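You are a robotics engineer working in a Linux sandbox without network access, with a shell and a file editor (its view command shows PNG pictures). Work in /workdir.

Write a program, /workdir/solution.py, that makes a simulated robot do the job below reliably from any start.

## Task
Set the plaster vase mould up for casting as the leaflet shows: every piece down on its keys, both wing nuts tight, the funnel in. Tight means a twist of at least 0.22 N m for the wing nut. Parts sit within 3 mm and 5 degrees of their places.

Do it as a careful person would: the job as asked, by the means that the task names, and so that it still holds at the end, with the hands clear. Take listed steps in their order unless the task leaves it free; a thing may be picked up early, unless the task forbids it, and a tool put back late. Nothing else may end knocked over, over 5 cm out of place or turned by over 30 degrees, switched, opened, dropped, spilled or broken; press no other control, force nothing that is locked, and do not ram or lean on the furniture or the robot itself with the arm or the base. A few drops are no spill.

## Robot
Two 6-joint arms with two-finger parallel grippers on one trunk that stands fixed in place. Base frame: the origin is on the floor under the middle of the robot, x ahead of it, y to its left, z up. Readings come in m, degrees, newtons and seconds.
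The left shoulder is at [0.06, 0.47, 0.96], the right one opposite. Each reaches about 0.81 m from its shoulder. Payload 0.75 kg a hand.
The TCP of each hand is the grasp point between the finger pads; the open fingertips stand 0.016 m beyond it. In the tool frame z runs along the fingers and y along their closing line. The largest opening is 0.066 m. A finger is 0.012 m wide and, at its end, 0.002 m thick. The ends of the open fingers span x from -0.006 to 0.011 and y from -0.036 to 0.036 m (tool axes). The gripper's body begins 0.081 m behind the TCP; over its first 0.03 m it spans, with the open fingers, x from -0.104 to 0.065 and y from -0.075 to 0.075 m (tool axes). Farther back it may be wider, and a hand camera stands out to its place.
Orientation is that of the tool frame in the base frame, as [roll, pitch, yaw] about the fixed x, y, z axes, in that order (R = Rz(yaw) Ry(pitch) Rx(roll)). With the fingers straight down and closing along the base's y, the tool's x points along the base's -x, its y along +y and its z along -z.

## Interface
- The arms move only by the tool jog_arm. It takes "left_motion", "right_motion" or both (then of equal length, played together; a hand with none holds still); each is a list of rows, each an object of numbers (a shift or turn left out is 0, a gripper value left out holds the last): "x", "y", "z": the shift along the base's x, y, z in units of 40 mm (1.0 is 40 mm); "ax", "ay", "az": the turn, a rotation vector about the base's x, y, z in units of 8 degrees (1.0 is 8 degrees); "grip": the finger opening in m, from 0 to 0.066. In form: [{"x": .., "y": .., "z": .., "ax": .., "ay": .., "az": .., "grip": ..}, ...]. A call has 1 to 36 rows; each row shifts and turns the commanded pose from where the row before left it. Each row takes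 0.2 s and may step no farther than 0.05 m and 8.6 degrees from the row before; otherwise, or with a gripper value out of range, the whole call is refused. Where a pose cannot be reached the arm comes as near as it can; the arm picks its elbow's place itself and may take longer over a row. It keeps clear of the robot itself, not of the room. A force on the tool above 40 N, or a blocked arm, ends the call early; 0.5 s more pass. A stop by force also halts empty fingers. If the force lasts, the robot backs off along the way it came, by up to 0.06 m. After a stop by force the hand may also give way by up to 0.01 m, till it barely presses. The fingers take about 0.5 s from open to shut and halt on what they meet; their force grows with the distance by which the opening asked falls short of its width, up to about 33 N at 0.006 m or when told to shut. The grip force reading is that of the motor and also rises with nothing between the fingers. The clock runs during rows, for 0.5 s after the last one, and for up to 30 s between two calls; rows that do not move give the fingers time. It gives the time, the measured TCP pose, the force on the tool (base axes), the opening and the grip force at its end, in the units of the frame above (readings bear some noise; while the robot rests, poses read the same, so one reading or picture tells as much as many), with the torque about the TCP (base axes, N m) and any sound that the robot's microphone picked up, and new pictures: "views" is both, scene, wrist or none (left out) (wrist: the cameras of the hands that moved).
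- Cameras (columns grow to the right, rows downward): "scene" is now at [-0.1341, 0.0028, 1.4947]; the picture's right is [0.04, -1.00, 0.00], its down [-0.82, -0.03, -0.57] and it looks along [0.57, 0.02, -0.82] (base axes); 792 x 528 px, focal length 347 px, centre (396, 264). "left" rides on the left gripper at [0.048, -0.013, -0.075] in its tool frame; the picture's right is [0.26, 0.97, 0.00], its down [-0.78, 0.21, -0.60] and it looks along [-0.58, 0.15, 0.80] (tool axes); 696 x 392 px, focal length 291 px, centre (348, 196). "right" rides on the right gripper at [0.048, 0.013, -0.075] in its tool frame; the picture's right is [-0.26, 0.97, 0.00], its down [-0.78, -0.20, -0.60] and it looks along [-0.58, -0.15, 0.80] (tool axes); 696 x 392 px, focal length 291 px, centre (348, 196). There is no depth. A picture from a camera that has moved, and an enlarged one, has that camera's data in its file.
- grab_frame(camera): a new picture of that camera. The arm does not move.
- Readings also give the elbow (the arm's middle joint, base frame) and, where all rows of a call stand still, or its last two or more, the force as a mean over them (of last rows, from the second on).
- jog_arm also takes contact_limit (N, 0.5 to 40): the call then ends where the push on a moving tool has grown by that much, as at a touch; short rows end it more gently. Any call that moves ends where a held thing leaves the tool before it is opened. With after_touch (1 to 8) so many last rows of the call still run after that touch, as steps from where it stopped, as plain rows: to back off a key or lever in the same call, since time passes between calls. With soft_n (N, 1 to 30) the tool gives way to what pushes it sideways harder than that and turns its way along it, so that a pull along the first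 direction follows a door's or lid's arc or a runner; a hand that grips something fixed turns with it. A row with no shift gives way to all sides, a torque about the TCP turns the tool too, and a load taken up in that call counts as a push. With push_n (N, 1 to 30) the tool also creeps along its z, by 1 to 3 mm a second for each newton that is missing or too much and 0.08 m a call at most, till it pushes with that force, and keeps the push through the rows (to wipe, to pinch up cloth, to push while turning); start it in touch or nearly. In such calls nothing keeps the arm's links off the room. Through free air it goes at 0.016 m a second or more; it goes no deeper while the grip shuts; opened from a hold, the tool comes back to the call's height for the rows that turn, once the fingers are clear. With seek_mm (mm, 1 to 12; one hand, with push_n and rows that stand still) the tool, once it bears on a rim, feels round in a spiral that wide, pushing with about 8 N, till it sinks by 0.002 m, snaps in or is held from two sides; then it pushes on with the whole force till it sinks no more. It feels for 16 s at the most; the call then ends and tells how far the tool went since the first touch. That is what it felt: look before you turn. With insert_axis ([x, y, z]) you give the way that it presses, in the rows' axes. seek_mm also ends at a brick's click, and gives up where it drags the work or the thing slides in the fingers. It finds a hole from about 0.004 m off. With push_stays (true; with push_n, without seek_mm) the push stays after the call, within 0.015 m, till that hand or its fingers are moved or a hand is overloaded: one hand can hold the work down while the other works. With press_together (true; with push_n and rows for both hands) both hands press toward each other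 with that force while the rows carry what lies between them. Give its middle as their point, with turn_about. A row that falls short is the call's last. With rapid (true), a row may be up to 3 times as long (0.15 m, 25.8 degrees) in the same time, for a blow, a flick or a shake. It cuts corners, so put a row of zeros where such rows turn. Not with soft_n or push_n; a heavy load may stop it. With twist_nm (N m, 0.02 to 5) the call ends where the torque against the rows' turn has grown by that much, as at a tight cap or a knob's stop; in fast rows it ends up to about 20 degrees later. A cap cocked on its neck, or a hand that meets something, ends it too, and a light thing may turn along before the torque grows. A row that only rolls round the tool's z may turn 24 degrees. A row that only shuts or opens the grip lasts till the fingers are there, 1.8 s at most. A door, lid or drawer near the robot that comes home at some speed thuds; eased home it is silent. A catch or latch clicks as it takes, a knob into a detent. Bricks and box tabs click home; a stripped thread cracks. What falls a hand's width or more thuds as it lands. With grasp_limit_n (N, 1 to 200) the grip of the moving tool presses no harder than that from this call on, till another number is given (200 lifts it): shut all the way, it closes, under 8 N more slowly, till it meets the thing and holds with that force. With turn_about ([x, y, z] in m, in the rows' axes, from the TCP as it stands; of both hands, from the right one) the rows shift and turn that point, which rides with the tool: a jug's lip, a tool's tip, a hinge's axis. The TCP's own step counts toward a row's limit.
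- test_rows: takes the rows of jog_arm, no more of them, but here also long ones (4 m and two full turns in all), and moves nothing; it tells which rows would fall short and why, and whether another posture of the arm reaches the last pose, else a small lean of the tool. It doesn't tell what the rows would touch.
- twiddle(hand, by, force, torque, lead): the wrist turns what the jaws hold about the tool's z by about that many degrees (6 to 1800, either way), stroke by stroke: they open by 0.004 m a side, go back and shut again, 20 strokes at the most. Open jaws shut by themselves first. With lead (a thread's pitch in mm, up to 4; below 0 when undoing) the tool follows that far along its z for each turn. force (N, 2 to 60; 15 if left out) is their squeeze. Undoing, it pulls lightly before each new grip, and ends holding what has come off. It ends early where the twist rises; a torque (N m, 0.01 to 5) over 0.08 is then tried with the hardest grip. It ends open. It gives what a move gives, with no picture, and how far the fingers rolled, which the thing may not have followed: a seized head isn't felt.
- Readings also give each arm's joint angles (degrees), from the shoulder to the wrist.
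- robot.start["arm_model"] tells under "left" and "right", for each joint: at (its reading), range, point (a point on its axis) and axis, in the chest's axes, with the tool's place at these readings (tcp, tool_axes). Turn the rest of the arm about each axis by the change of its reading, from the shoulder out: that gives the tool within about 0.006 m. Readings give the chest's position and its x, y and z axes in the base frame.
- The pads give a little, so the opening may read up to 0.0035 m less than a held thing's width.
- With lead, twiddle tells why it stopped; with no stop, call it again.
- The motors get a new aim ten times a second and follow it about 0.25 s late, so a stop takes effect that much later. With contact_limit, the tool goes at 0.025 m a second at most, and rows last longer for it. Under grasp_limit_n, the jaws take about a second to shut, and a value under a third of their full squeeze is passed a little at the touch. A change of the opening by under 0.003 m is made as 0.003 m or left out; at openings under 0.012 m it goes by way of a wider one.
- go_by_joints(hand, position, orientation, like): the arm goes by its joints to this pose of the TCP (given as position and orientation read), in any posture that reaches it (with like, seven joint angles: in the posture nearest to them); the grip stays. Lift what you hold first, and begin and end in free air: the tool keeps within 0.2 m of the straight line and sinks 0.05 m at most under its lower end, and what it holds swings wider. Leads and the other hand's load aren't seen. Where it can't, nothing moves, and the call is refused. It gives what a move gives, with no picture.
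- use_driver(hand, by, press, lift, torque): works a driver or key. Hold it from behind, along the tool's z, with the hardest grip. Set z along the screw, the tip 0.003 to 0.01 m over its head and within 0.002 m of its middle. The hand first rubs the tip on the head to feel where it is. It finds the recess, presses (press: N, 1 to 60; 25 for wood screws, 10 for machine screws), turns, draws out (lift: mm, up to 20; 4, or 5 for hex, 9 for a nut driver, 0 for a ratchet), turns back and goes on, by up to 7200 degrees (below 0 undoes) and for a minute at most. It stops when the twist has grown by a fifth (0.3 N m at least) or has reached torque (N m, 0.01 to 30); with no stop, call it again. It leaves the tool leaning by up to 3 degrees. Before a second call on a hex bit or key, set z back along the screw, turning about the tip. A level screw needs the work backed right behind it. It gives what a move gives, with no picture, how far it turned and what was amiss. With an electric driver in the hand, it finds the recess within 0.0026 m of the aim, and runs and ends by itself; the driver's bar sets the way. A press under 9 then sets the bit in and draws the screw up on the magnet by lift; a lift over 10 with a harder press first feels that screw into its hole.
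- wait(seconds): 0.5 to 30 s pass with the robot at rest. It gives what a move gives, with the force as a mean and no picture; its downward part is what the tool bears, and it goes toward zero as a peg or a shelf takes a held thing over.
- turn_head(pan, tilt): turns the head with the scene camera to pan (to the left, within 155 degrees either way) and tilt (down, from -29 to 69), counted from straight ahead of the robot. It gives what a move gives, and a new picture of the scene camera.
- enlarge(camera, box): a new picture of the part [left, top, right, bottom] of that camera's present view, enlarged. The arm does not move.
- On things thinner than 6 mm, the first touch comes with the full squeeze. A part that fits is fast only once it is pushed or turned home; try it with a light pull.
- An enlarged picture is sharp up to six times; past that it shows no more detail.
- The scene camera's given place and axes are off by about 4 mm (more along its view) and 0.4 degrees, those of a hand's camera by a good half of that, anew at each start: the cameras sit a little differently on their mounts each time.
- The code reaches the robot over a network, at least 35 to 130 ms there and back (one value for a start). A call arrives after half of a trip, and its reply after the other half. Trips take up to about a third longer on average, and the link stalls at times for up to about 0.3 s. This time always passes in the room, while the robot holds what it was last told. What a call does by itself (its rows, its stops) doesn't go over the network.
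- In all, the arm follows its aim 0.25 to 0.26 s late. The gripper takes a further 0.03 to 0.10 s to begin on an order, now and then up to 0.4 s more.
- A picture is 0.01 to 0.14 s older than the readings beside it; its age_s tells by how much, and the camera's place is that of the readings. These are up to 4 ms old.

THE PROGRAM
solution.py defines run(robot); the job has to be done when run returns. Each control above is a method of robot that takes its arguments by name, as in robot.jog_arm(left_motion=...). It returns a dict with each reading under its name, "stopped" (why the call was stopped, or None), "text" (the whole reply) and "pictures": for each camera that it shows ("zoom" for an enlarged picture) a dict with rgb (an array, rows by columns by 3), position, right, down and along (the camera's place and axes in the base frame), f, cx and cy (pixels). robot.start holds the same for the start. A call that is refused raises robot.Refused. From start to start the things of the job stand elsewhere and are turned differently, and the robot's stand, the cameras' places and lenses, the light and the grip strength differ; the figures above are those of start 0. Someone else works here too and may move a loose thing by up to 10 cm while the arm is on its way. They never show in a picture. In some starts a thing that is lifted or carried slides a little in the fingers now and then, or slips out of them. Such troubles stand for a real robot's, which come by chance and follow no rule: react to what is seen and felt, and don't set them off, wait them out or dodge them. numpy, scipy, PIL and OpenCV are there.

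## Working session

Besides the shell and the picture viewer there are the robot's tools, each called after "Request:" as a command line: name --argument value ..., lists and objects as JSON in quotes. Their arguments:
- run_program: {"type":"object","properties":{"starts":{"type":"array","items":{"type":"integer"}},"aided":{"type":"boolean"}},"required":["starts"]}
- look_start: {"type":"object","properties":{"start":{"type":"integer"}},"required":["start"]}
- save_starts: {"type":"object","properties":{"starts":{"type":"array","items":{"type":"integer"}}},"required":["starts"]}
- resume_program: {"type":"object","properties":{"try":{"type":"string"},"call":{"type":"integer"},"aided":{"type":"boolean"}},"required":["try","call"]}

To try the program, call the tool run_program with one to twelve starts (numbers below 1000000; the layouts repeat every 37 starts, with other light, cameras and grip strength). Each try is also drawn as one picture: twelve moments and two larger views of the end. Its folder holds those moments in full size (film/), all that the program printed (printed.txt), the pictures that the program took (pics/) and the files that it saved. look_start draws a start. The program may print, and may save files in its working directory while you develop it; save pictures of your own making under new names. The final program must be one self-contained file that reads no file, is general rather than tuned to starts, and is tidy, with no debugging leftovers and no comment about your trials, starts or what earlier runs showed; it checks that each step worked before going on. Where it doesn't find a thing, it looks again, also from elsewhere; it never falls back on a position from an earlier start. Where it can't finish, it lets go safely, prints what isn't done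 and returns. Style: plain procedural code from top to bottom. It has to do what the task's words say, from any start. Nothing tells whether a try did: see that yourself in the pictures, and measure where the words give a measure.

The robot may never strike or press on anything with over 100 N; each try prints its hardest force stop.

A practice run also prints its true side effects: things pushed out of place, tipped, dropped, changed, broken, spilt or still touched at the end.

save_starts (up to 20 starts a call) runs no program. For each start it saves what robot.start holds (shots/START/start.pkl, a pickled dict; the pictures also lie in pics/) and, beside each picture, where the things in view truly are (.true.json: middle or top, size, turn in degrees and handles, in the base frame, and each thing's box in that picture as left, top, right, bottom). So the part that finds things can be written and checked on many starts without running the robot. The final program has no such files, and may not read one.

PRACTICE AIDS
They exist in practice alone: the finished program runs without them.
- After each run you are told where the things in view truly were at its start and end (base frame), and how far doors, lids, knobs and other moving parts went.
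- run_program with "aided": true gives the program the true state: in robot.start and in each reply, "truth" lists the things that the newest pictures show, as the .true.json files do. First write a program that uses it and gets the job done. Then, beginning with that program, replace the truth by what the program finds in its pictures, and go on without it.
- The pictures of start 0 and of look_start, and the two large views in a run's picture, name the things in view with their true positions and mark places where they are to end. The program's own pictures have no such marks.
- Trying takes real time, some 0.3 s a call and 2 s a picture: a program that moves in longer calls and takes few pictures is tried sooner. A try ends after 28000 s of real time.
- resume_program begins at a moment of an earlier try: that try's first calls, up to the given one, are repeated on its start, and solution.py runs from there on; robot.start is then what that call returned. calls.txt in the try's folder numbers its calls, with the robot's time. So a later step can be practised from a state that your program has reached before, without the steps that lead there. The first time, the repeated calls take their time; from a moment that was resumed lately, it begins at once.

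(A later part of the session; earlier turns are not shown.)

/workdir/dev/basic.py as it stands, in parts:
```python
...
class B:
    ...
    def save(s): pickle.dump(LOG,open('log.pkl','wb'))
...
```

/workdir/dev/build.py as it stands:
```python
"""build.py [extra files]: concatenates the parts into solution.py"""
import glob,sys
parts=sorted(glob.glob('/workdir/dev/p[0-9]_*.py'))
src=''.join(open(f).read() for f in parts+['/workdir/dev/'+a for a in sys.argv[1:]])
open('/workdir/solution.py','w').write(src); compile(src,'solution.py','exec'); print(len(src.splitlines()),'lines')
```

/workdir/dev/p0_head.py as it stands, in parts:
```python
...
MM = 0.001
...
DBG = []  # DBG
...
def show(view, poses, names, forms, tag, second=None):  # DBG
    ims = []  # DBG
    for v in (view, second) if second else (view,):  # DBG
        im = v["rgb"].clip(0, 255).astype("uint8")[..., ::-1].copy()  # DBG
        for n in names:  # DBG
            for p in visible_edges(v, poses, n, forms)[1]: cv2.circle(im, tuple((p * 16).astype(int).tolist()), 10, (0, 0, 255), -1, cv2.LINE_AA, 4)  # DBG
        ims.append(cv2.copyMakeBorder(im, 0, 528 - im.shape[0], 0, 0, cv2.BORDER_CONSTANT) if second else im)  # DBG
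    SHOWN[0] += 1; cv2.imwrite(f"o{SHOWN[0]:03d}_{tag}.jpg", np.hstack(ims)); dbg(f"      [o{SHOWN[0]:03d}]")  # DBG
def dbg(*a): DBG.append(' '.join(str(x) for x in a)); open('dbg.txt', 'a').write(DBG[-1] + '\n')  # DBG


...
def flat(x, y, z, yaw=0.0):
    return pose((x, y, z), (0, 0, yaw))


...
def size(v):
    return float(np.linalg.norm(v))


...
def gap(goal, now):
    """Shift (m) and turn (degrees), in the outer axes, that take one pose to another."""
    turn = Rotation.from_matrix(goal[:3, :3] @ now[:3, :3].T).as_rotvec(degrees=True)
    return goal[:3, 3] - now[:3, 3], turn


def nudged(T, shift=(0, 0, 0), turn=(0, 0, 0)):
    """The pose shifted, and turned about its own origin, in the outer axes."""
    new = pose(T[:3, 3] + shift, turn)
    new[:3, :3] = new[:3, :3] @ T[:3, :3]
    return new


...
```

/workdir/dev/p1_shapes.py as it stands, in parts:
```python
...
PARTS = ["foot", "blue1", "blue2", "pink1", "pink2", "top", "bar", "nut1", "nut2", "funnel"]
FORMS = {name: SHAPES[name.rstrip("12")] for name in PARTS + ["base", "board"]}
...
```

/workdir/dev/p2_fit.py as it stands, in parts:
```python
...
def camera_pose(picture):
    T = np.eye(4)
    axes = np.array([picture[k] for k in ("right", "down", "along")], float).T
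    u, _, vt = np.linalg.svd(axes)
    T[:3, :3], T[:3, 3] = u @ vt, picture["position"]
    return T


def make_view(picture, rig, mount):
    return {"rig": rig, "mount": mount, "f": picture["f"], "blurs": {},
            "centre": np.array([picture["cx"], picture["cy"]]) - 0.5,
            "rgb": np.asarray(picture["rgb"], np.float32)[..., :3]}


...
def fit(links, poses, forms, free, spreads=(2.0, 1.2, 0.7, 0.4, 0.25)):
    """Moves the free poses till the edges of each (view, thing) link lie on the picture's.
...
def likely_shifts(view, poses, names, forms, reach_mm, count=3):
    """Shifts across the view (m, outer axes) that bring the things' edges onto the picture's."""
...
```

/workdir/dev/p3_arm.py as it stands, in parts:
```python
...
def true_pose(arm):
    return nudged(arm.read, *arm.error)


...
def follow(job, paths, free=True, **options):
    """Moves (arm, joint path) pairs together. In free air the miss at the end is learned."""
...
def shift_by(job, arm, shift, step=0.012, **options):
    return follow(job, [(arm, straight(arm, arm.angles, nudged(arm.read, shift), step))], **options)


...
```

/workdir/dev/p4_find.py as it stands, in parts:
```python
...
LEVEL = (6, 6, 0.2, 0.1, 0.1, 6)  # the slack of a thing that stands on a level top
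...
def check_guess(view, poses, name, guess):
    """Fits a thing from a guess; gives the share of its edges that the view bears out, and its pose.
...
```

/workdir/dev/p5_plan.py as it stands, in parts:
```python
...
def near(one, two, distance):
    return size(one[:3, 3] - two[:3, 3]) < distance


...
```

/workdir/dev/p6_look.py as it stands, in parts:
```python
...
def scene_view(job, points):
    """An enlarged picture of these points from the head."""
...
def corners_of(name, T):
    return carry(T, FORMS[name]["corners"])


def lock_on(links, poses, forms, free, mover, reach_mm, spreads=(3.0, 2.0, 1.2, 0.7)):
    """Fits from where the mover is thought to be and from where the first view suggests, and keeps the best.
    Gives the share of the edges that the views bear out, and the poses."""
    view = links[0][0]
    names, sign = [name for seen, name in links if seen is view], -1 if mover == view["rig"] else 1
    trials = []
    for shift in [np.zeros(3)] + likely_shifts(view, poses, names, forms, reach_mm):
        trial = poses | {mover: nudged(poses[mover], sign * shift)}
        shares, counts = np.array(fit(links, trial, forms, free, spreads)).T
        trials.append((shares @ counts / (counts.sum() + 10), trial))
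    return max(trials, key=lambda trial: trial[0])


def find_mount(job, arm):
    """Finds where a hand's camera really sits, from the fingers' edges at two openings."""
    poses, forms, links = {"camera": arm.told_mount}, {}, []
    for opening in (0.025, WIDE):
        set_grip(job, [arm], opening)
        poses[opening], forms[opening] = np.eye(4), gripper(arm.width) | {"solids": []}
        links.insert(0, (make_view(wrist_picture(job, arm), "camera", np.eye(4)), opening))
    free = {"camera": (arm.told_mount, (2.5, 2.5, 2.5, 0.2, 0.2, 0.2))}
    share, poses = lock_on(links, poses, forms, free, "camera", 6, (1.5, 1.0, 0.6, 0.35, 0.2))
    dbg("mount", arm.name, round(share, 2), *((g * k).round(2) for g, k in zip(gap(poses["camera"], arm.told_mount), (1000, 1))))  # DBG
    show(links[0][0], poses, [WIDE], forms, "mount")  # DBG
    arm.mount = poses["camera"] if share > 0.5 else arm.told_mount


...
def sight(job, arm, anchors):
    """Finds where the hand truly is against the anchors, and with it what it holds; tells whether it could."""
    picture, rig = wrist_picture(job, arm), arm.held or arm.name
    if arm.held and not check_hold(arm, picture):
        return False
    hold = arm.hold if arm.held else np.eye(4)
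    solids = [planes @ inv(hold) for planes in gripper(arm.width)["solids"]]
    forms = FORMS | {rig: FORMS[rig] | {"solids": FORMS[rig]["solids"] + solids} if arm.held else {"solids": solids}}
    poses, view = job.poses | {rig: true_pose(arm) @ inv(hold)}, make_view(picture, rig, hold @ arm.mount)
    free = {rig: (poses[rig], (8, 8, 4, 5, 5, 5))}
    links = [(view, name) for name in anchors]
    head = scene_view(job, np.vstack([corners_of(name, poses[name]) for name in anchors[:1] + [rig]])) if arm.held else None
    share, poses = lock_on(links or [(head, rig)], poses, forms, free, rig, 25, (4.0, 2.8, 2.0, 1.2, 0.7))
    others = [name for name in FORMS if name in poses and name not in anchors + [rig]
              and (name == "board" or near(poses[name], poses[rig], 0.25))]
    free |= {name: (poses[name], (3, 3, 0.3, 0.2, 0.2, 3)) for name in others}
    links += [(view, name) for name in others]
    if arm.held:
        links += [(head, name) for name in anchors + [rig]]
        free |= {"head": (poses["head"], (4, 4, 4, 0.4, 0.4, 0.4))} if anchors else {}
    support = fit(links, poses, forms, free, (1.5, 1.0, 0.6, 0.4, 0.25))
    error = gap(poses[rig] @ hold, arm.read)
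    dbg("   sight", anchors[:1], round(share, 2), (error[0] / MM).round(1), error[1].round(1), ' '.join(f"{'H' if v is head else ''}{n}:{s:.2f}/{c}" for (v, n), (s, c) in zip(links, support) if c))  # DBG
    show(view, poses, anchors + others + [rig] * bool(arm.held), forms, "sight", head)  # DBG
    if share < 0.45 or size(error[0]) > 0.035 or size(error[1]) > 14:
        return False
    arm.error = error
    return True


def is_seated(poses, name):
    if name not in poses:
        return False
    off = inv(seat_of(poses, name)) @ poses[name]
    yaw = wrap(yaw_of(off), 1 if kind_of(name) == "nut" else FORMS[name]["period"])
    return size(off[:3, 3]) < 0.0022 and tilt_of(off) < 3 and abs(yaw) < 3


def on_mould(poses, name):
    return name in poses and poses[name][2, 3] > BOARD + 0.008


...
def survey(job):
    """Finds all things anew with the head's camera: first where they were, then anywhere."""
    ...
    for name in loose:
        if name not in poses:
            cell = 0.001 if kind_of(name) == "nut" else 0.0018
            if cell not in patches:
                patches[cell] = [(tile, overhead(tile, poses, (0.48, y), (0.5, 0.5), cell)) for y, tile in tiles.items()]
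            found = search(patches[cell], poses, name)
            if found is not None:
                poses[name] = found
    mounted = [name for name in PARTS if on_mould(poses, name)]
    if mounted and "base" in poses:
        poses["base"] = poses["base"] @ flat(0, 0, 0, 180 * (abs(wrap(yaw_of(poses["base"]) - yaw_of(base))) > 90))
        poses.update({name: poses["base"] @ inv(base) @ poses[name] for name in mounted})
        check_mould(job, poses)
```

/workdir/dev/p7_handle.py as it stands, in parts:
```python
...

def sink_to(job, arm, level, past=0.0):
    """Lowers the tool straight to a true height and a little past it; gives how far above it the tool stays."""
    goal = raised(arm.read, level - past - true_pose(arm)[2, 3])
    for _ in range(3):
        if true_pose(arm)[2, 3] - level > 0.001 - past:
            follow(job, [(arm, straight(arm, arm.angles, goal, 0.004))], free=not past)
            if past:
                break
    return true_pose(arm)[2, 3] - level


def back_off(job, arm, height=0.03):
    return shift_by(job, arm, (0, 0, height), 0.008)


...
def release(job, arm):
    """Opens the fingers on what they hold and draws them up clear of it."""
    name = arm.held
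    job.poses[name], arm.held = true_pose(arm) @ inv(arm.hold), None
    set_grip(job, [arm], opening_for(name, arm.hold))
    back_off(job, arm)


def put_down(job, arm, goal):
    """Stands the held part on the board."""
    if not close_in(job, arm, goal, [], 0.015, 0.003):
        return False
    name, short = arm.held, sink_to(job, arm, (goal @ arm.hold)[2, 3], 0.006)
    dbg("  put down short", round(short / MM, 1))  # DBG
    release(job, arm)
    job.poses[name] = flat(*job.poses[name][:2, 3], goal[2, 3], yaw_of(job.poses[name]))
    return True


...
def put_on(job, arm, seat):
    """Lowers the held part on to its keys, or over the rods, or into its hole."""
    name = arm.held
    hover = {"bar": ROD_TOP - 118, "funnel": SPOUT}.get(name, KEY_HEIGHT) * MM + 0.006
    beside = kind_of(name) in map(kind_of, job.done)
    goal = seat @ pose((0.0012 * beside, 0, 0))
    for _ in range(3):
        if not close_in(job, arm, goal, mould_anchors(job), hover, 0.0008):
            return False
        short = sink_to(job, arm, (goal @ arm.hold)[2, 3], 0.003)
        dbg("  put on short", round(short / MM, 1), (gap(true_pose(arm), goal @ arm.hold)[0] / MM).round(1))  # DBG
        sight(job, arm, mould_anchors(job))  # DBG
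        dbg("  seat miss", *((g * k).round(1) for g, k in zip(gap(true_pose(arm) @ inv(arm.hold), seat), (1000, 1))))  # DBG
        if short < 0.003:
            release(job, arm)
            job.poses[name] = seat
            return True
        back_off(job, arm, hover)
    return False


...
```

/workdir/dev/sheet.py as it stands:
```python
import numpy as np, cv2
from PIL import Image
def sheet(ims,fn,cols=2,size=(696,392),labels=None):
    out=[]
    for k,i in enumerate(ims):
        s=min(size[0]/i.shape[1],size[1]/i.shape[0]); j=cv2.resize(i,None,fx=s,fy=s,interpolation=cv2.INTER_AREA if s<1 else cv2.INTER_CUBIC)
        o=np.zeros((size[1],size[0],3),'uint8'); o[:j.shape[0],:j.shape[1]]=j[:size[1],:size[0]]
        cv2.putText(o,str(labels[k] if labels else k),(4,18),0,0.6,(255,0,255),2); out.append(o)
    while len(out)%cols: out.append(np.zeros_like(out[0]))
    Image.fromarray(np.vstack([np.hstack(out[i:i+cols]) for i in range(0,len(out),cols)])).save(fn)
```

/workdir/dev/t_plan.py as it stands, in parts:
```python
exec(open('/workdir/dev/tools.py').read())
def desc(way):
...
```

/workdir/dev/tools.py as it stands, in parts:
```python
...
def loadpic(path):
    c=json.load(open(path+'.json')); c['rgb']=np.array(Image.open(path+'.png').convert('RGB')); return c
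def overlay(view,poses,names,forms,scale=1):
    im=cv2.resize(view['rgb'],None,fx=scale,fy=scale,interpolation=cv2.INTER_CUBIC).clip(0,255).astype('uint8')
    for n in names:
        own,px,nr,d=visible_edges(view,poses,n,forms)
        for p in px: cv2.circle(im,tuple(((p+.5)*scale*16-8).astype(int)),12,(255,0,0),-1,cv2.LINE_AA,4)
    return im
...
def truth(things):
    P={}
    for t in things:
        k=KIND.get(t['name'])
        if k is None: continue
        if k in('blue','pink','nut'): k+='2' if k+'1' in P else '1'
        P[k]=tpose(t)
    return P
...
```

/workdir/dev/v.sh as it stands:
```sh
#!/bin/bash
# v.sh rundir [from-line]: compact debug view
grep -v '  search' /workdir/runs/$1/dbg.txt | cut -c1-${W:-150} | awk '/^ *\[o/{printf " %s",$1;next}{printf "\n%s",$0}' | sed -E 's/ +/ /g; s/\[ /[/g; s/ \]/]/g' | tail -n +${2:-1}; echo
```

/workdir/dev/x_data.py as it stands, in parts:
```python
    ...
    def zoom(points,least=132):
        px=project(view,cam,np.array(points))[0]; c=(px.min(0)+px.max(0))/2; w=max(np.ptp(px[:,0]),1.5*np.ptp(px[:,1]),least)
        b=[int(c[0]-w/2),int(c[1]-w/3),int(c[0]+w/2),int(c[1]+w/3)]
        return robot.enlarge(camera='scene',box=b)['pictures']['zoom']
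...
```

```bash
W=110 /workdir/dev/v.sh 011_start10
```

```text
mount left 0.95 [0.36 0.38 -1.08] [-0.1 0.02 -0.1] [o001]
mount right 0.95 [0.5 -2.92 -0.29] [-0.01 0.19 0.2] [o002]
FERRY bar right 2.5 [0.355 -0.184] 52.8
 sight ['bar'] 0.95 [5.9 -10.6 0.9] [-1.3 1.9 -0.8] bar:0.98/257 foot:0.84/213 blue2:0.97/229 nut2:0.82 [o003]
 close 37 [-1.7 14.2 15.4] [2.8 -2.9 0.7]
 settle [-0.4 -0.4 -0.8] [0. 0.4 -0.1]
 sight ['bar'] 0.96 [6.2 -11.1 0.3] [-1.4 1.8 -0.9] bar:0.99/242 foot:0.81/210 blue2:0.96/240 nut2:0.90 [o004]
 close 16 [0.1 -0.8 -0.6] [0.1 0.3 0.]
 grip bar short -2.5 width 0.0356 20.9 [-2.1 0.6 -2.]
 hold 0.95 [0.3 -0.3 -1.5] [0.2 -0.5 0.1]
 sight [] 0.87 [9.6 -11. -8.6] [-3.4 1.6 -3.3] top:0.10/10 base:0.52/286 board:0.52/95 Hbar:0.86/309 [o005]
 close 25 [-8.1 -2.2 1.3] [0.7 1.3 2.4]
 settle [-0.4 0. 1.5] [-0.1 -0.1 -0.1]
 hold 0.96 [0.1 0. -0.1] [-0. 0.1 0.1]
 sight [] 0.95 [10.7 -10.9 -9.9] [-3.3 1.5 -3.1] nut2:0.49/118 board:0.42/99 Hbar:0.91/299 [o006]
 close 15 [-0.6 -0.9 2.3] [-0.2 -0.1 -0.2]
 put down short -6.5
 gone bar 0.42
SLIDE [0.4 0.04] 90 107.5
 sight ['base'] 0.96 [4.9 1.2 -0.] [1.2 -0.6 -2.3] base:0.97/277 pink1:0.95/147 board:1.00/113 [o007]
 close 15 [-0.5 -4. 12.9] [-2.1 -0.4 2.2]
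 settle [-0.3 0.9 0.1] [0.2 0.4 0.2]
 settle [-0.1 0. -0.6] [-0.1 -0. 0.3]
 sight ['base'] 0.97 [5.1 1.3 -0.3] [1.2 -0.7 -2.2] base:0.97/306 pink1:0.95/147 board:1.00/110 [o008]
 close 10 [-0.3 -0.4 -0.2] [-0.2 0.1 0.3]
 grip base short 0.6 width 0.0073 21.3 [-0.6 -0.4 -0.2]
 sight ['base'] 0.96 [7. -11.5 -4.1] [-0.7 1.7 -1.5] base:0.91/340 board:1.00/169 [o009]
 close 15 [-1.3 12.8 17.9] [1.8 -2.9 1.2]
 settle [-1.7 -0.5 -2.4] [-0.1 0.5 -0.3]
 settle [0.5 -0.2 -0.5] [-0.3 0.1 0.3]
 sight ['base'] 0.94 [6.9 -12.3 -4.4] [-0.8 1.7 -1.8] base:0.89/384 board:1.00/179 [o010]
 close 10 [1.2 0.1 -0.8] [-0.2 0. 0.7]
 grip base short -0.1 width 0.0073 20.9 [-0.9 -1.6 -0.7]
 slid [array([-0. , -0.2, 0.4, -0.4, -0.3, 0.]), array([0.4, -0.4, 0.6, -0.3, -0.2, -0.])] [array([-1. 
SEAT foot left 3.9 182.5
 sight ['foot'] 0.82 [3.4 -2.1 2.7] [-0.9 0.2 -2.8] foot:0.87/158 blue2:0.97/72 nut2:0.90/267 base:0.68/2 [o011]
 close 35 [1.3 -2.3 4.] [0.1 -1. 3.]
 settle [0.5 -0.2 2.] [-0.5 -0. -0.2]
 sight ['foot'] 0.88 [3.4 -1.8 2.4] [-0.7 0.4 -2.9] foot:0.90/160 blue2:0.97/34 nut2:0.90/265 base:0.71/2 [o012]
 close 20 [0.5 -1.4 2.5] [-0.6 -0.2 -0.1]
 grip foot short 0.2 width 0.0557 20.9 [-1.3 1.1 -0.1]
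 hold 0.87 [-2. 0.4 0.1] [-0.3 -0.6 0.5]
 sight ['base'] 0.0 [5.6 -1.2 0.9] [-0.8 0.7 -4.1] board:0.71/339 Hbase:0.82/683 Hfoot:0.93/297 [o013]
```

View /workdir/runs/011_start10/o013_sight.jpg

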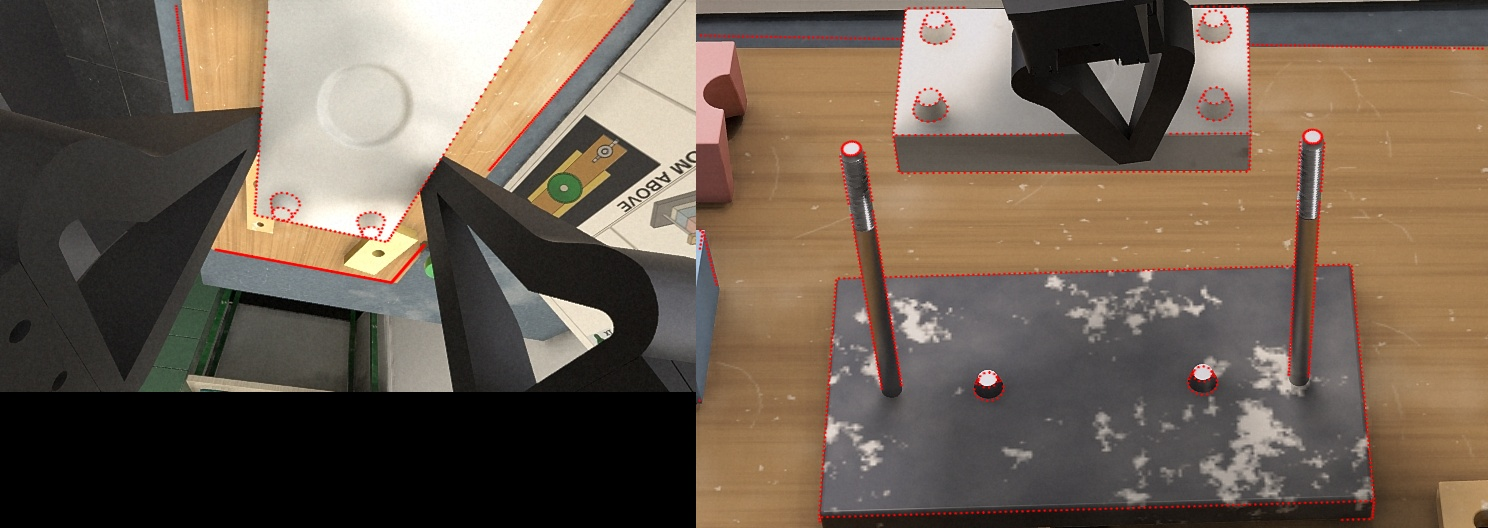

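```bash
cd /workdir/runs/011_start10; sed -E 's/ +/ /g; s/\[ /[/g; s/ \]/]/g' moves.txt | sed -n '7,32p' | cut -c1-220
```

```text
67.7 r 1 n51 want [53.66 76.3 -75.96 5.51 -9.39 -37.08] miss [-0.06 -1.41 -0.29 -0.03 -0.18 0.15] way [1 1 -1 1 -1 -1] bias [0. 0. 0. 0. 0. 0.] mm [-3.6 -4.5 -16.5] F [-3.3, -6.4, 0.3]
69.5 r 1 n4 want [1.19 -1.64 0.55 -1.08 -2.9 0.49] miss [0.11 -0.06 -0.47 -0.04 0.11 -0.23] way [1 -1 1 -1 -1 1] bias [-0.06 -1.41 -0.29 -0.03 -0.18 0.15] mm [-0. -2.2 -3.2] F [2.7, 5.6, -1.9]
72.5 r 1 n11 want [0.11 1.49 0.43 0.05 -2.33 -0.44] miss [-0.1 0.07 0.01 0.39 0.1 -0.1] way [1 1 1 1 -1 -1] bias [0.05 -1.47 -0.76 -0.07 -0.07 -0.09] mm [0.4 0.4 0.8] F [-1.1, -3.3, 1.4]
74.9 r 1 n7 want [0. 1.48 0.46 0.08 -1.93 -0.16] miss [-0.02 0.3 -0.12 0.06 0.35 0.01] way [1 1 1 1 -1 -1] bias [-0.05 -1.4 -0.76 0.31 0.03 -0.18] mm [0.8 1.3 2.7] F [0.3, 2.4, 1.0]
76.2 r 1 n3 want [-0.02 0.3 -0.12 0.06 0.35 0.01] miss [-0.03 -0.37 0.33 -0.34 -0.82 0.44] way [1 1 -1 1 1 -1] bias [-0.07 -1.11 -0.87 0.38 0.38 -0.17] mm [-2.4 -1.3 -2.5] F [-3.0, -6.1, 0.9]
79.8 r 1 n6 want [-0. -2.51 -0.96 -0.14 3.46 0.32] miss [-0.01 -0.05 -0.43 -0.09 0.55 -0.33] way [1 -1 -1 -1 1 1] bias [-0.1 -1.47 -0.55 0.04 -0.44 0.27] mm [-0.4 -0.1 -2.7] F [0.2, 0.5, -2.6]
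86.7 r 1 n31 want [-17.67 -33.65 64.4 7.8 -28.9 -26.81] miss [0.19 0.52 0.4 0.06 0.22 0.26] way [-1 1 1 1 -1 -1] bias [-0.11 -1.53 -0.98 -0.05 0.11 -0.06] mm [4.8 2.2 5.6] F [0.1, 0.2, 1.1]
88.5 r 1 n3 want [-0.35 -0.75 1.06 2.61 0.89 -4.64] miss [0.02 0.18 0.16 -0.05 -0.38 -0.09] way [-1 -1 1 1 1 -1] bias [0.09 -1.01 -0.58 0.01 0.33 0.19] mm [0.1 0.4 1.8] F [2.9, 1.7, -1.9]
91.5 r 1 n11 want [0.02 1.54 0.43 0.54 -1.95 -0.83] miss [0.11 -0.27 0.08 -0.31 0.08 0.49] way [1 1 1 1 -1 -1] bias [0.11 -0.83 -0.42 -0.04 -0.04 0.1] mm [0.4 -0. -1.5] F [1.5, 1.7, 0.5]
94.1 r 0 n7 want [0. 2.64 0.33 1.27 -2.84 -1.54] miss [-0.03 -0.04 -0.07 0.06 0.25 -0.1] way [1 1 1 1 -1 -1] bias [0.22 -1.1 -0.34 -0.35 0.03 0.59] mm [0.2 0. -0.5] F [1.1, 0.0, 2.3]
97.4 r 1 n6 want [-0. -4.2 -0.61 -1.92 4.62 2.34] miss [-0.06 0.21 0.07 -0.04 -0.43 -0.07] way [1 -1 -1 -1 1 1] bias [0.22 -1.1 -0.34 -0.35 0.03 0.59] mm [-0.9 0.3 1.6] F [0.3, 0.0, -1.8]
106.7 r 1 n40 want [-37.27 -42.46 10.05 -15.33 40.41 68.08] miss [0.23 0.93 -0.04 0.31 0.29 -0.13] way [-1 -1 1 -1 1 1] bias [0.16 -0.9 -0.27 -0.39 -0.4 0.52] mm [0.3 -2. 3.7] F [2.3, 0.0, 0.6]
121.7 l 1 n41 want [39.06 49.42 -24.87 -23.55 -57.82 29.19] miss [-0.14 -1.04 -0.54 0.35 0.16 -0.55] way [1 1 1 -1 -1 1] bias [0. 0. 0. 0. 0. 0.] mm [-4.2 2.5 -12.7] F [0.6, -0.3, 2.3]
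123.5 l 1 n4 want [0.53 -1.39 0.1 -1.46 0.15 4.35] miss [0.01 0.01 0.15 -0.7 -0.6 0.53] way [1 -1 1 -1 1 1] bias [-0.14 -1.04 -0.54 0.35 0.16 -0.55] mm [-0.6 0.8 -0.2] F [3.2, -2.9, -2.0]
126.5 l 1 n11 want [0.01 0.59 0.32 -1.58 -1.26 1.47] miss [-0.07 -0.06 -0.12 0.94 0.52 -0.78] way [1 1 1 -1 -1 1] bias [-0.13 -1.02 -0.39 -0.35 -0.44 -0.02] mm [0.3 -0.9 -0.1] F [0.9, -1.5, 0.4]
129.6 l 1 n12 want [-0.07 -0.06 -0.12 0.94 0.52 -0.78] miss [0.06 0.05 0.09 -0.64 -0.1 1.01] way [1 1 1 -1 -1 1] bias [-0.19 -1.09 -0.51 0.59 0.08 -0.8] mm [0.1 -0. 0.6] F [-0.3, -0.7, 1.9]
131.7 l 1 n5 want [-0. 1.19 0.28 -1.92 -1.32 2.03] miss [0.04 0.18 -0.17 -0.42 0.09 0.41] way [1 1 1 -1 -1 1] bias [-0.13 -1.03 -0.42 -0.04 -0.02 0.22] mm [-0.5 0.3 0.6] F [1.0, -1.0, 1.6]
144.7 r 1 n44 want [41.43 57.15 -38.91 -1.66 -53.8 -2.48] miss [-0.24 -1.12 -0.35 0.03 -0.21 0.02] way [1 1 1 -1 -1 1] bias [0. 0. 0. 0. 0. 0.] mm [-5.1 -1.8 -14.3] F [0.3, 0.7, 1.5]
146.5 r 1 n4 want [1.15 -1.3 -0.05 -1.82 -1.93 1.11] miss [0.17 -0.17 -0.31 -0.03 0.1 -0.2] way [1 -1 1 -1 -1 1] bias [-0.24 -1.12 -0.35 0.03 -0.21 0.02] mm [0.2 -2.5 -3.6] F [2.7, 2.7, -1.9]
149.7 r 1 n12 want [0.17 0.34 -0.14 -0.12 -0.57 -0.1] miss [0.08 0.11 0.14 0.05 0.19 0.37] way [1 1 1 -1 -1 1] bias [-0.06 -1.29 -0.65 0. -0.1 -0.18] mm [1.7 0.5 2.4] F [-0.1, -0.4, 1.2]
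152.6 r 1 n11 want [0.08 0.11 0.14 0.05 0.19 0.37] miss [-0.11 0.14 -0.25 0.48 0.33 -0.9] way [1 1 1 -1 -1 1] bias [0.02 -1.18 -0.51 0.05 0.09 0.2] mm [-0.5 0.2 0.5] F [0.2, 0.5, 1.0]
154.7 r 1 n5 want [-0. 1.12 0.32 -0.26 -1.43 0.28] miss [-0.05 0.09 -0.1 0.36 -0.18 -0.09] way [1 1 1 -1 -1 1] bias [-0.09 -1.04 -0.77 0.53 0.42 -0.71] mm [-0.6 -0.6 -0.1] F [0.4, -0.1, 1.5]
160.2 l 0 n16 want [7.49 -7.13 13.3 -21.43 -1.4 27.77] miss [-0.02 -0.25 0.41 -0.4 -0.27 0.03] way [1 -1 1 -1 -1 1] bias [-0.09 -0.86 -0.59 -0.46 0.07 0.62] mm [1. -0.9 -0.3] F [5.4, -6.1, 0.1]
160.2 r 0 n16 want [7.51 -6.67 12.7 -17.86 -4.61 23.4] miss [0.35 -0.35 0.62 -0.31 -0.18 -0.03] way [1 -1 1 -1 -1 1] bias [-0.14 -0.95 -0.87 0.9 0.24 -0.8] mm [4.1 0. -0.] F [5.3, 6.6, -3.0]
171.1 l 1 n39 want [-47.16 -43.77 9.9 49.21 61.63 -64.2] miss [0.5 0.91 0.25 0.28 -0.28 0.05] way [-1 -1 1 1 1 -1] bias [-0.09 -0.86 -0.59 -0.46 0.07 0.62] mm [-0.3 3.1 5.1] F [3.0, 0.3, 1.2]
181.7 r 1 n43 want [-50.4 -51.77 25.08 20.11 62.1 -21.58] miss [-0.03 0.83 0.54 -0.95 -0.4 0.86] way [-1 -1 1 1 1 -1] bias [-0.14 -0.95 -0.87 0.9 0.24 -0.8] mm [0.1 3.4 6.3] F [2.6, 0.7, 0.7]
```

```bash
cd /workdir/dev; cat > /tmp/a.py <<'E'
exec(open('/workdir/dev/tools.py').read())
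for s in range(12):
    d=pickle.load(open(f'/workdir/runs/006_start{s}/survey.pkl','rb')); TP=truth(d['things'])
    P={'head':camera_pose(d['full'])}; tiles=dict(zip((.28,0,-.28),[make_view(p,'head',np.eye(4)) for p in d['tiles']]))
    P.update(TP); whole=make_view(d['full'],'head',np.eye(4))
    fit([(whole,'board')],P,FORMS,{'board':(P['board'],LEVEL)},(8,5,3,2,1))
    for n in ['base']+PARTS:
        v=tiles[min(tiles,key=lambda y:abs(y-P[n][1,3]))]
        P[n]=lock_on([(v,n)],P,FORMS,{n:(P[n],LEVEL)},n,15)[1][n]; P[n][2,3]=TP[n][2,3]; P[n]=check_guess(v,P,n,P[n])[1]
    def rep(P):
        e=np.array([P[n][:2,3]-TP[n][:2,3] for n in ['base']+PARTS])*1000; return f'mean {e.mean(0).round(1)} sd {e.std(0).round(1)}'
    r0=rep(P); H=P['head']; t=time.time()
    names=[n for n in P if n in FORMS]
    fit([(v,n) for v in tiles.values() for n in names],P,FORMS,{n:(P[n],(10,10,.1,.05,.05,6)) for n in names}|{'head':(H,(3,3,8,.4,.4,.2))},(1.5,1,.6,.4,.3))
    g=gap(P['head'],H); print(s,r0,'->',rep(P),(g[0]*1000).round(1),g[1].round(2),round(time.time()-t,1))
E
OMP_NUM_THREADS=1 python3 /tmp/a.py
```

```text
Traceback (most recent call last):
  File "/tmp/a.py", line 6, in <module>
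    fit([(whole,'board')],P,FORMS,{'board':(P['board'],LEVEL)},(8,5,3,2,1))
                                            ~^^^^^^^^^
KeyError: 'board'
```

```bash
cd /workdir/dev; sed -i "s/TP=truth(d\['things'\])/TP=start_truth(s)|truth(d['things'])/" /tmp/a.py; OMP_NUM_THREADS=1 python3 /tmp/a.py
```

```text
0 mean [3.8 0.3] sd [1.6 0.5] -> mean [ 3.6 -0.2] sd [1.4 0.5] [0.2 0.5 3.5] [-0.09  0.15  0.01] 0.4
1 mean [-4.2 -4.8] sd [2.6 0.6] -> mean [-3.4 -3.4] sd [1.6 0.4] [-0.8 -1.5  2.2] [ 0.23  0.03 -0.05] 0.4
2 mean [-6.   1.8] sd [1.8 1.2] -> mean [-5.4  2. ] sd [1.8 0.4] [-0.6 -0.1  6.4] [-0.01  0.2  -0.  ] 0.4
3 mean [-0.4 -3.9] sd [2.  1.4] -> mean [-0.2 -2.6] sd [1.1 0.8] [-0.1 -1.5 -1.6] [ 0.22 -0.09 -0.04] 0.5
4 mean [-3.  -3.2] sd [1.2 0.3] -> mean [-2.5 -2.6] sd [0.9 0.4] [-0.5 -0.6  2.7] [ 0.07  0.06 -0.02] 0.5
5 mean [-4.5 -4.5] sd [0.7 1. ] -> mean [-3.9 -4. ] sd [0.4 0.3] [-0.5 -0.5  5.5] [ 0.03  0.16 -0.01] 0.4
6 mean [4.  3.3] sd [1.1 0.7] -> mean [3.4 3.8] sd [0.8 0.7] [ 0.7 -0.6  1.5] [ 0.09  0.13 -0.02] 0.4
7 mean [-1.4 -1.6] sd [1.3 0.7] -> mean [-1.6 -0.5] sd [0.6 0.5] [ 0.3 -1.2 -0.5] [ 0.2   0.   -0.04] 0.4
8 mean [-2. -7.] sd [2.2 1.8] -> mean [-1.2 -5. ] sd [0.8 0.5] [-0.8 -2.2 10.3] [ 0.33  0.34 -0.07] 0.4
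9 mean [3.3 2. ] sd [3.9 1.6] -> mean [3.6 4.2] sd [2.  0.8] [-0.1 -2.6 11.8] [ 0.45  0.41 -0.08] 0.4
10 mean [ 3.2 -2.6] sd [1.1 1.2] -> mean [ 3.3 -2.3] sd [1.1 0.9] [-0.1 -0.3 -1.9] [ 0.05 -0.08  0.  ] 0.5
11 mean [ 2.6 -4.1] sd [1.6 0.9] -> mean [ 2.7 -4.2] sd [1.5 0.7] [-0.1  0.2  5.3] [-0.06  0.19 -0.  ] 0.4
```

View /workdir/runs/011_start10/o006_sight.jpg

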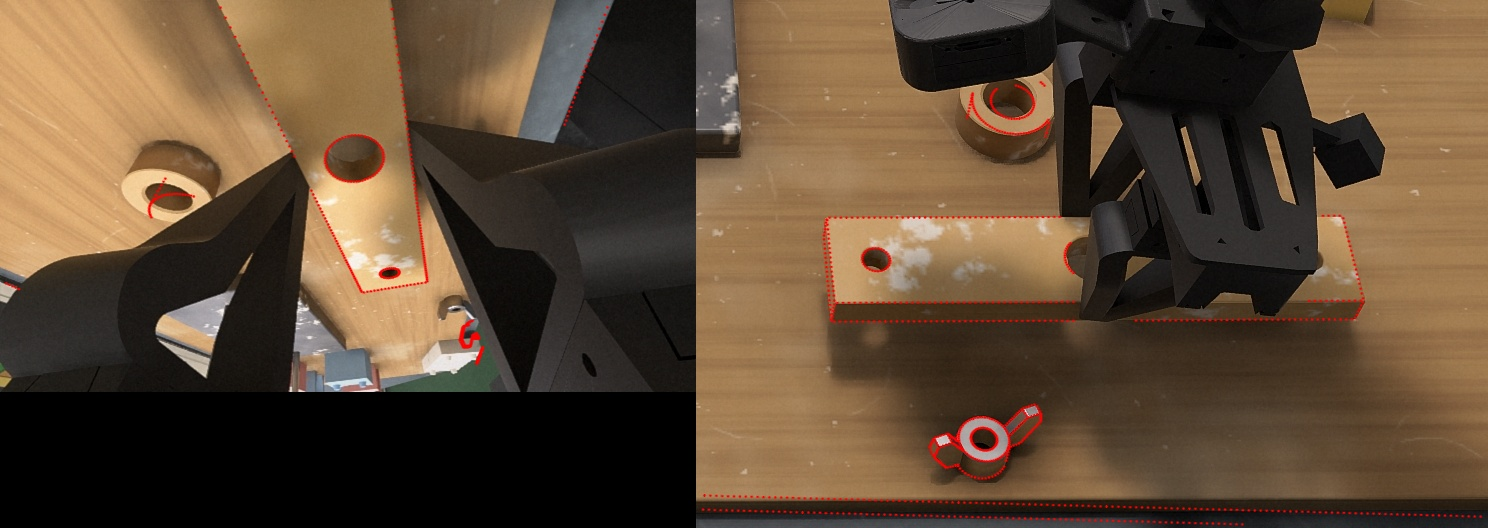

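```bash
cd /workdir/dev; ls ../runs/011_start10/pics | grep png | tr '\n' ' '; cat > /tmp/a.py <<'E'
exec(open('/workdir/dev/tools.py').read())
fs=sorted(glob.glob('/workdir/runs/011_start10/pics/*zoom.png'))
p=loadpic(fs[4][:-4]); print(fs[4],p['f']); v=make_view(p,'head',np.eye(4)); H=camera_pose(p)
T0=flat(.355,-.184,.777,90)
ray=T0[:3,3]-H[:3,3]; ray/=abs(ray[2])
for dz in(-10,0,10,20):
    T=nudged(T0,-ray*dz*MM); P={'head':H,'bar':T}
    sh,P=lock_on([(v,'bar')],P,FORMS,{'bar':(T,(30,30,30,5,5,5))},'bar',10,(2,1.2,.7,.4,.25,.25))
    print(dz,round(sh,2),P['bar'][:3,3].round(4),gap(P['bar'],T0)[1].round(1))
im=overlay(v,P,['bar'],FORMS,3)
Image.fromarray(np.hstack([im[600:1000,340:740],im[600:1000,1700:2100]])).save('/tmp/o.png')
E
OMP_NUM_THREADS=1 python3 /tmp/a.py
```

```text
000_left.png 000_right.png 000_scene.png 007_scene.png 008_zoom.png 009_zoom.png 010_zoom.png 014_left.png 016_left.png 023_right.png 025_right.png 033_right.png 037_right.png 045_right.png 046_zoom.png 049_right.png 050_zoom.png 059_zoom.png 060_zoom.png 061_zoom.png 067_left.png 072_left.png 080_right.png 085_right.png 099_zoom.png 100_zoom.png 101_zoom.png 106_left.png 109_left.png 117_left.png 118_zoom.png /workdir/runs/011_start10/pics/050_zoom.png 2454.6
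-10 0.69 [ 0.3519 -0.1824  0.7772] [1.7 0.4 1.4]
0 0.69 [ 0.3519 -0.1824  0.7773] [1.7 0.4 1.4]
10 0.69 [ 0.3519 -0.1824  0.7773] [1.7 0.4 1.4]
20 0.69 [ 0.3518 -0.1823  0.7773] [1.7 0.4 1.4]
```

View /tmp/o.png

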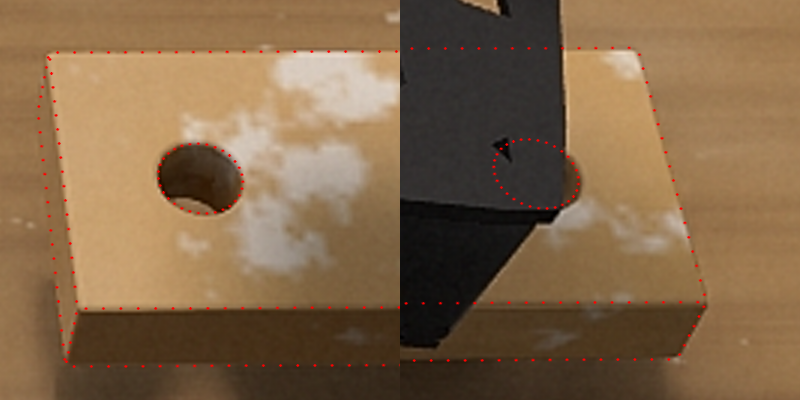

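```bash
cd /workdir/dev; python3 - <<'E'
s=open('p6_look.py').read()
old=s[s.index('def lock_on('):s.index('def find_mount(')]
new='''def mean_share(support):
    shares, counts = np.array(support).reshape(-1, 2).T
    return float(shares @ counts / (counts.sum() + 10))


def lock_on(links, poses, forms, free, mover, reach_mm, spreads=(3.0, 2.0, 1.2, 0.7)):
    """Fits from where the mover is thought to be and from where each view suggests, and keeps the best.
    Gives the share of the edges that the views bear out, and the poses."""
    shifts = [np.zeros(3)]
    for view in {id(view): view for view, _ in links}.values():
        if view["rig"] == mover:
            names = [name for seen, name in links if seen is view]
            shifts += [-shift for shift in likely_shifts(view, poses, names, forms, reach_mm)]
        else:
            shifts += likely_shifts(view, poses, [mover], forms, reach_mm)
    trials = [poses | {mover: nudged(poses[mover], shift)} for shift in shifts]
    return max(((mean_share(fit(links, trial, forms, free, spreads)), trial) for trial in trials),
               key=lambda result: result[0])


'''
s=s.replace(old,new)
old=s[s.index('    free = {rig: (poses[rig], (8, 8, 4, 5, 5, 5))}'):s.index('def is_seated(')]
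new='''    free = {rig: (poses[rig], (8, 8, 5, 5, 5, 5))}
    others = [name for name in FORMS if name in poses and name not in anchors + [rig]
              and (name == "board" or near(poses[name], poses[rig], 0.25))]
    main, extra = ([(view, name) for name in names] for names in (anchors, others))
    head = None  # DBG
    if arm.held:
        head = scene_view(job, np.vstack([corners_of(name, poses[name]) for name in anchors[:1] + [rig]]))
        main += [(head, name) for name in anchors + [rig]]
        free |= {"head": (poses["head"], (1.5, 1.5, 1.5, 0.1, 0.1, 0.1))} if anchors else {}
    _, poses = lock_on(main + extra * bool(arm.held), poses, forms, free, rig, 25, (4.0, 2.8, 2.0, 1.2, 0.7))
    free |= {name: (poses[name], (2, 2, 0.3, 0.2, 0.2, 1)) for name in others}
    support = fit(main + extra, poses, forms, free, (1.5, 1.0, 0.6, 0.4, 0.25))
    error, share = gap(poses[rig] @ hold, arm.read), mean_share(support[:len(main)])
    dbg("   sight", round(share, 2), (error[0] / MM).round(1), error[1].round(1), ' '.join(f"{'H' if v is head else ''}{n}:{s:.2f}/{c}" for (v, n), (s, c) in zip(main + extra, support) if c))  # DBG
    show(view, poses, anchors + others + [rig] * bool(arm.held), forms, "sight", head)  # DBG
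    if share < 0.5 or size(error[0]) > 0.035 or size(error[1]) > 14:
        return False
    arm.error = error
    return True


'''
s=s.replace(old,new)
s=s.replace('''    mounted = [name for name in PARTS if on_mould(poses, name)]
''','''    if base is None:
        names = [name for name in poses if name in FORMS]
        free = {name: (poses[name], (10, 10, 0.1, 0.05, 0.05, 6)) for name in names}
        free["head"] = poses["head"], (3, 3, 8, 0.4, 0.4, 0.2)
        fit(list(itertools.product(tiles.values(), names)), poses, FORMS, free, (1.5, 1.0, 0.6, 0.4, 0.3))
    mounted = [name for name in PARTS if on_mould(poses, name)]
''')
open('p6_look.py','w').write(s)
s=open('p7_handle.py').read()
old=s[s.index('def sink_to('):s.index('def back_off(')]
new='''def sink_to(job, arm, level):
    """Lowers the tool through free air to a true height; gives how far above it the tool stays."""
    for _ in range(3):
        if true_pose(arm)[2, 3] - level > 0.0015:
            shift_by(job, arm, (0, 0, level - true_pose(arm)[2, 3]), 0.004)
    return true_pose(arm)[2, 3] - level


def press_down(job, arm, level, past):
    """Lowers the tool toward a point somewhat past a true height; gives how far above that height it stays."""
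    shift_by(job, arm, (0, 0, level - past - true_pose(arm)[2, 3]), 0.004, free=False)
    return true_pose(arm)[2, 3] - level


def relax(job, arm):
    """Takes the strain off the joints, so that the hand stays put when it lets go."""
    arm.way = np.zeros(6)
    follow(job, [(arm, [arm.angles])], free=False)


'''
s=s.replace(old,new)
s=s.replace('''    name = arm.held
    job.poses[name], arm.held =''','''    name = arm.held
    relax(job, arm)
    job.poses[name], arm.held =''')
s=s.replace('''    name, short = arm.held, sink_to(job, arm, (goal @ arm.hold)[2, 3], 0.006)
    dbg("  put down short", round(short / MM, 1))  # DBG
''','''    name = arm.held
    for past in (0.008, 0.016, 0.024):
        short = press_down(job, arm, (goal @ arm.hold)[2, 3], past)
        dbg("  put down short", round(short / MM, 1))  # DBG
        if short + past > 0.0045:
            break
''')
s=s.replace("short = sink_to(job, arm, (goal @ arm.hold)[2, 3], 0.003)","short = press_down(job, arm, (goal @ arm.hold)[2, 3], 0.005)")
open('p7_handle.py','w').write(s)
E
python3 build.py
```

```text
1397 lines
```

Request:
run_program --starts '[10]'

```text
start 10: the program ran to its end; ended at 553 s after 245 calls; force stops 0; side effects: md low0 is still touched; picture: runs/012_start10/film.png
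truly, at the start (base frame, m): mould clamp base middle [0.471, 0.04, 0.834], turned -90.0 degrees; white mould foot middle [0.286, 0.264, 0.772], turned 78.0 degrees; blue mould half middle [0.429, 0.219, 0.781], turned -90.0 degrees; blue mould half middle [0.529, 0.32, 0.781], turned 0.0 degrees; pink mould half middle [0.529, 0.22, 0.781], turned 90.0 degrees; pink mould half middle [0.429, 0.319, 0.781], turned 0.0 degrees; yellow mould top middle [0.521, -0.258, 0.768], turned -103.0 degrees; wooden clamp bar middle [0.358, 0.055, 0.766], turned 89.0 degrees; green slip funnel middle [0.605, -0.228, 0.776], turned 18.0 degrees; wing nut middle [0.291, 0.054, 0.77], turned 160.0 degrees; wing nut middle [0.289, -0.138, 0.77], turned 110.0 degrees; mould ware board middle [0.431, 0.039, 0.763], turned -90.0 degrees; mould leaflet middle [0.715, 0.046, 0.883], turned -88.0 degrees
truly, at the end (base frame, m): mould clamp base middle [0.399, 0.041, 0.834], turned -87.0 degrees; white mould foot middle [0.399, 0.042, 0.786], turned 92.0 degrees; blue mould half middle [0.398, 0.017, 0.834], turned -89.0 degrees; blue mould half middle [0.397, 0.07, 0.813], turned 92.0 degrees; pink mould half middle [0.529, 0.22, 0.781], turned 90.0 degrees; pink mould half middle [0.429, 0.319, 0.781], turned 0.0 degrees; yellow mould top middle [0.521, -0.258, 0.768], turned -103.0 degrees; wooden clamp bar middle [0.363, 0.395, 0.766], turned -180.0 degrees; green slip funnel middle [0.605, -0.228, 0.776], turned 18.0 degrees; wing nut middle [0.291, 0.054, 0.77], turned 160.0 degrees; wing nut middle [0.289, -0.138, 0.77], turned 110.0 degrees; mould ware board middle [0.431, 0.039, 0.763], turned -90.0 degrees; mould leaflet middle [0.715, 0.046, 0.883], turned -88.0 degrees
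stopped at blue2 552.5
```

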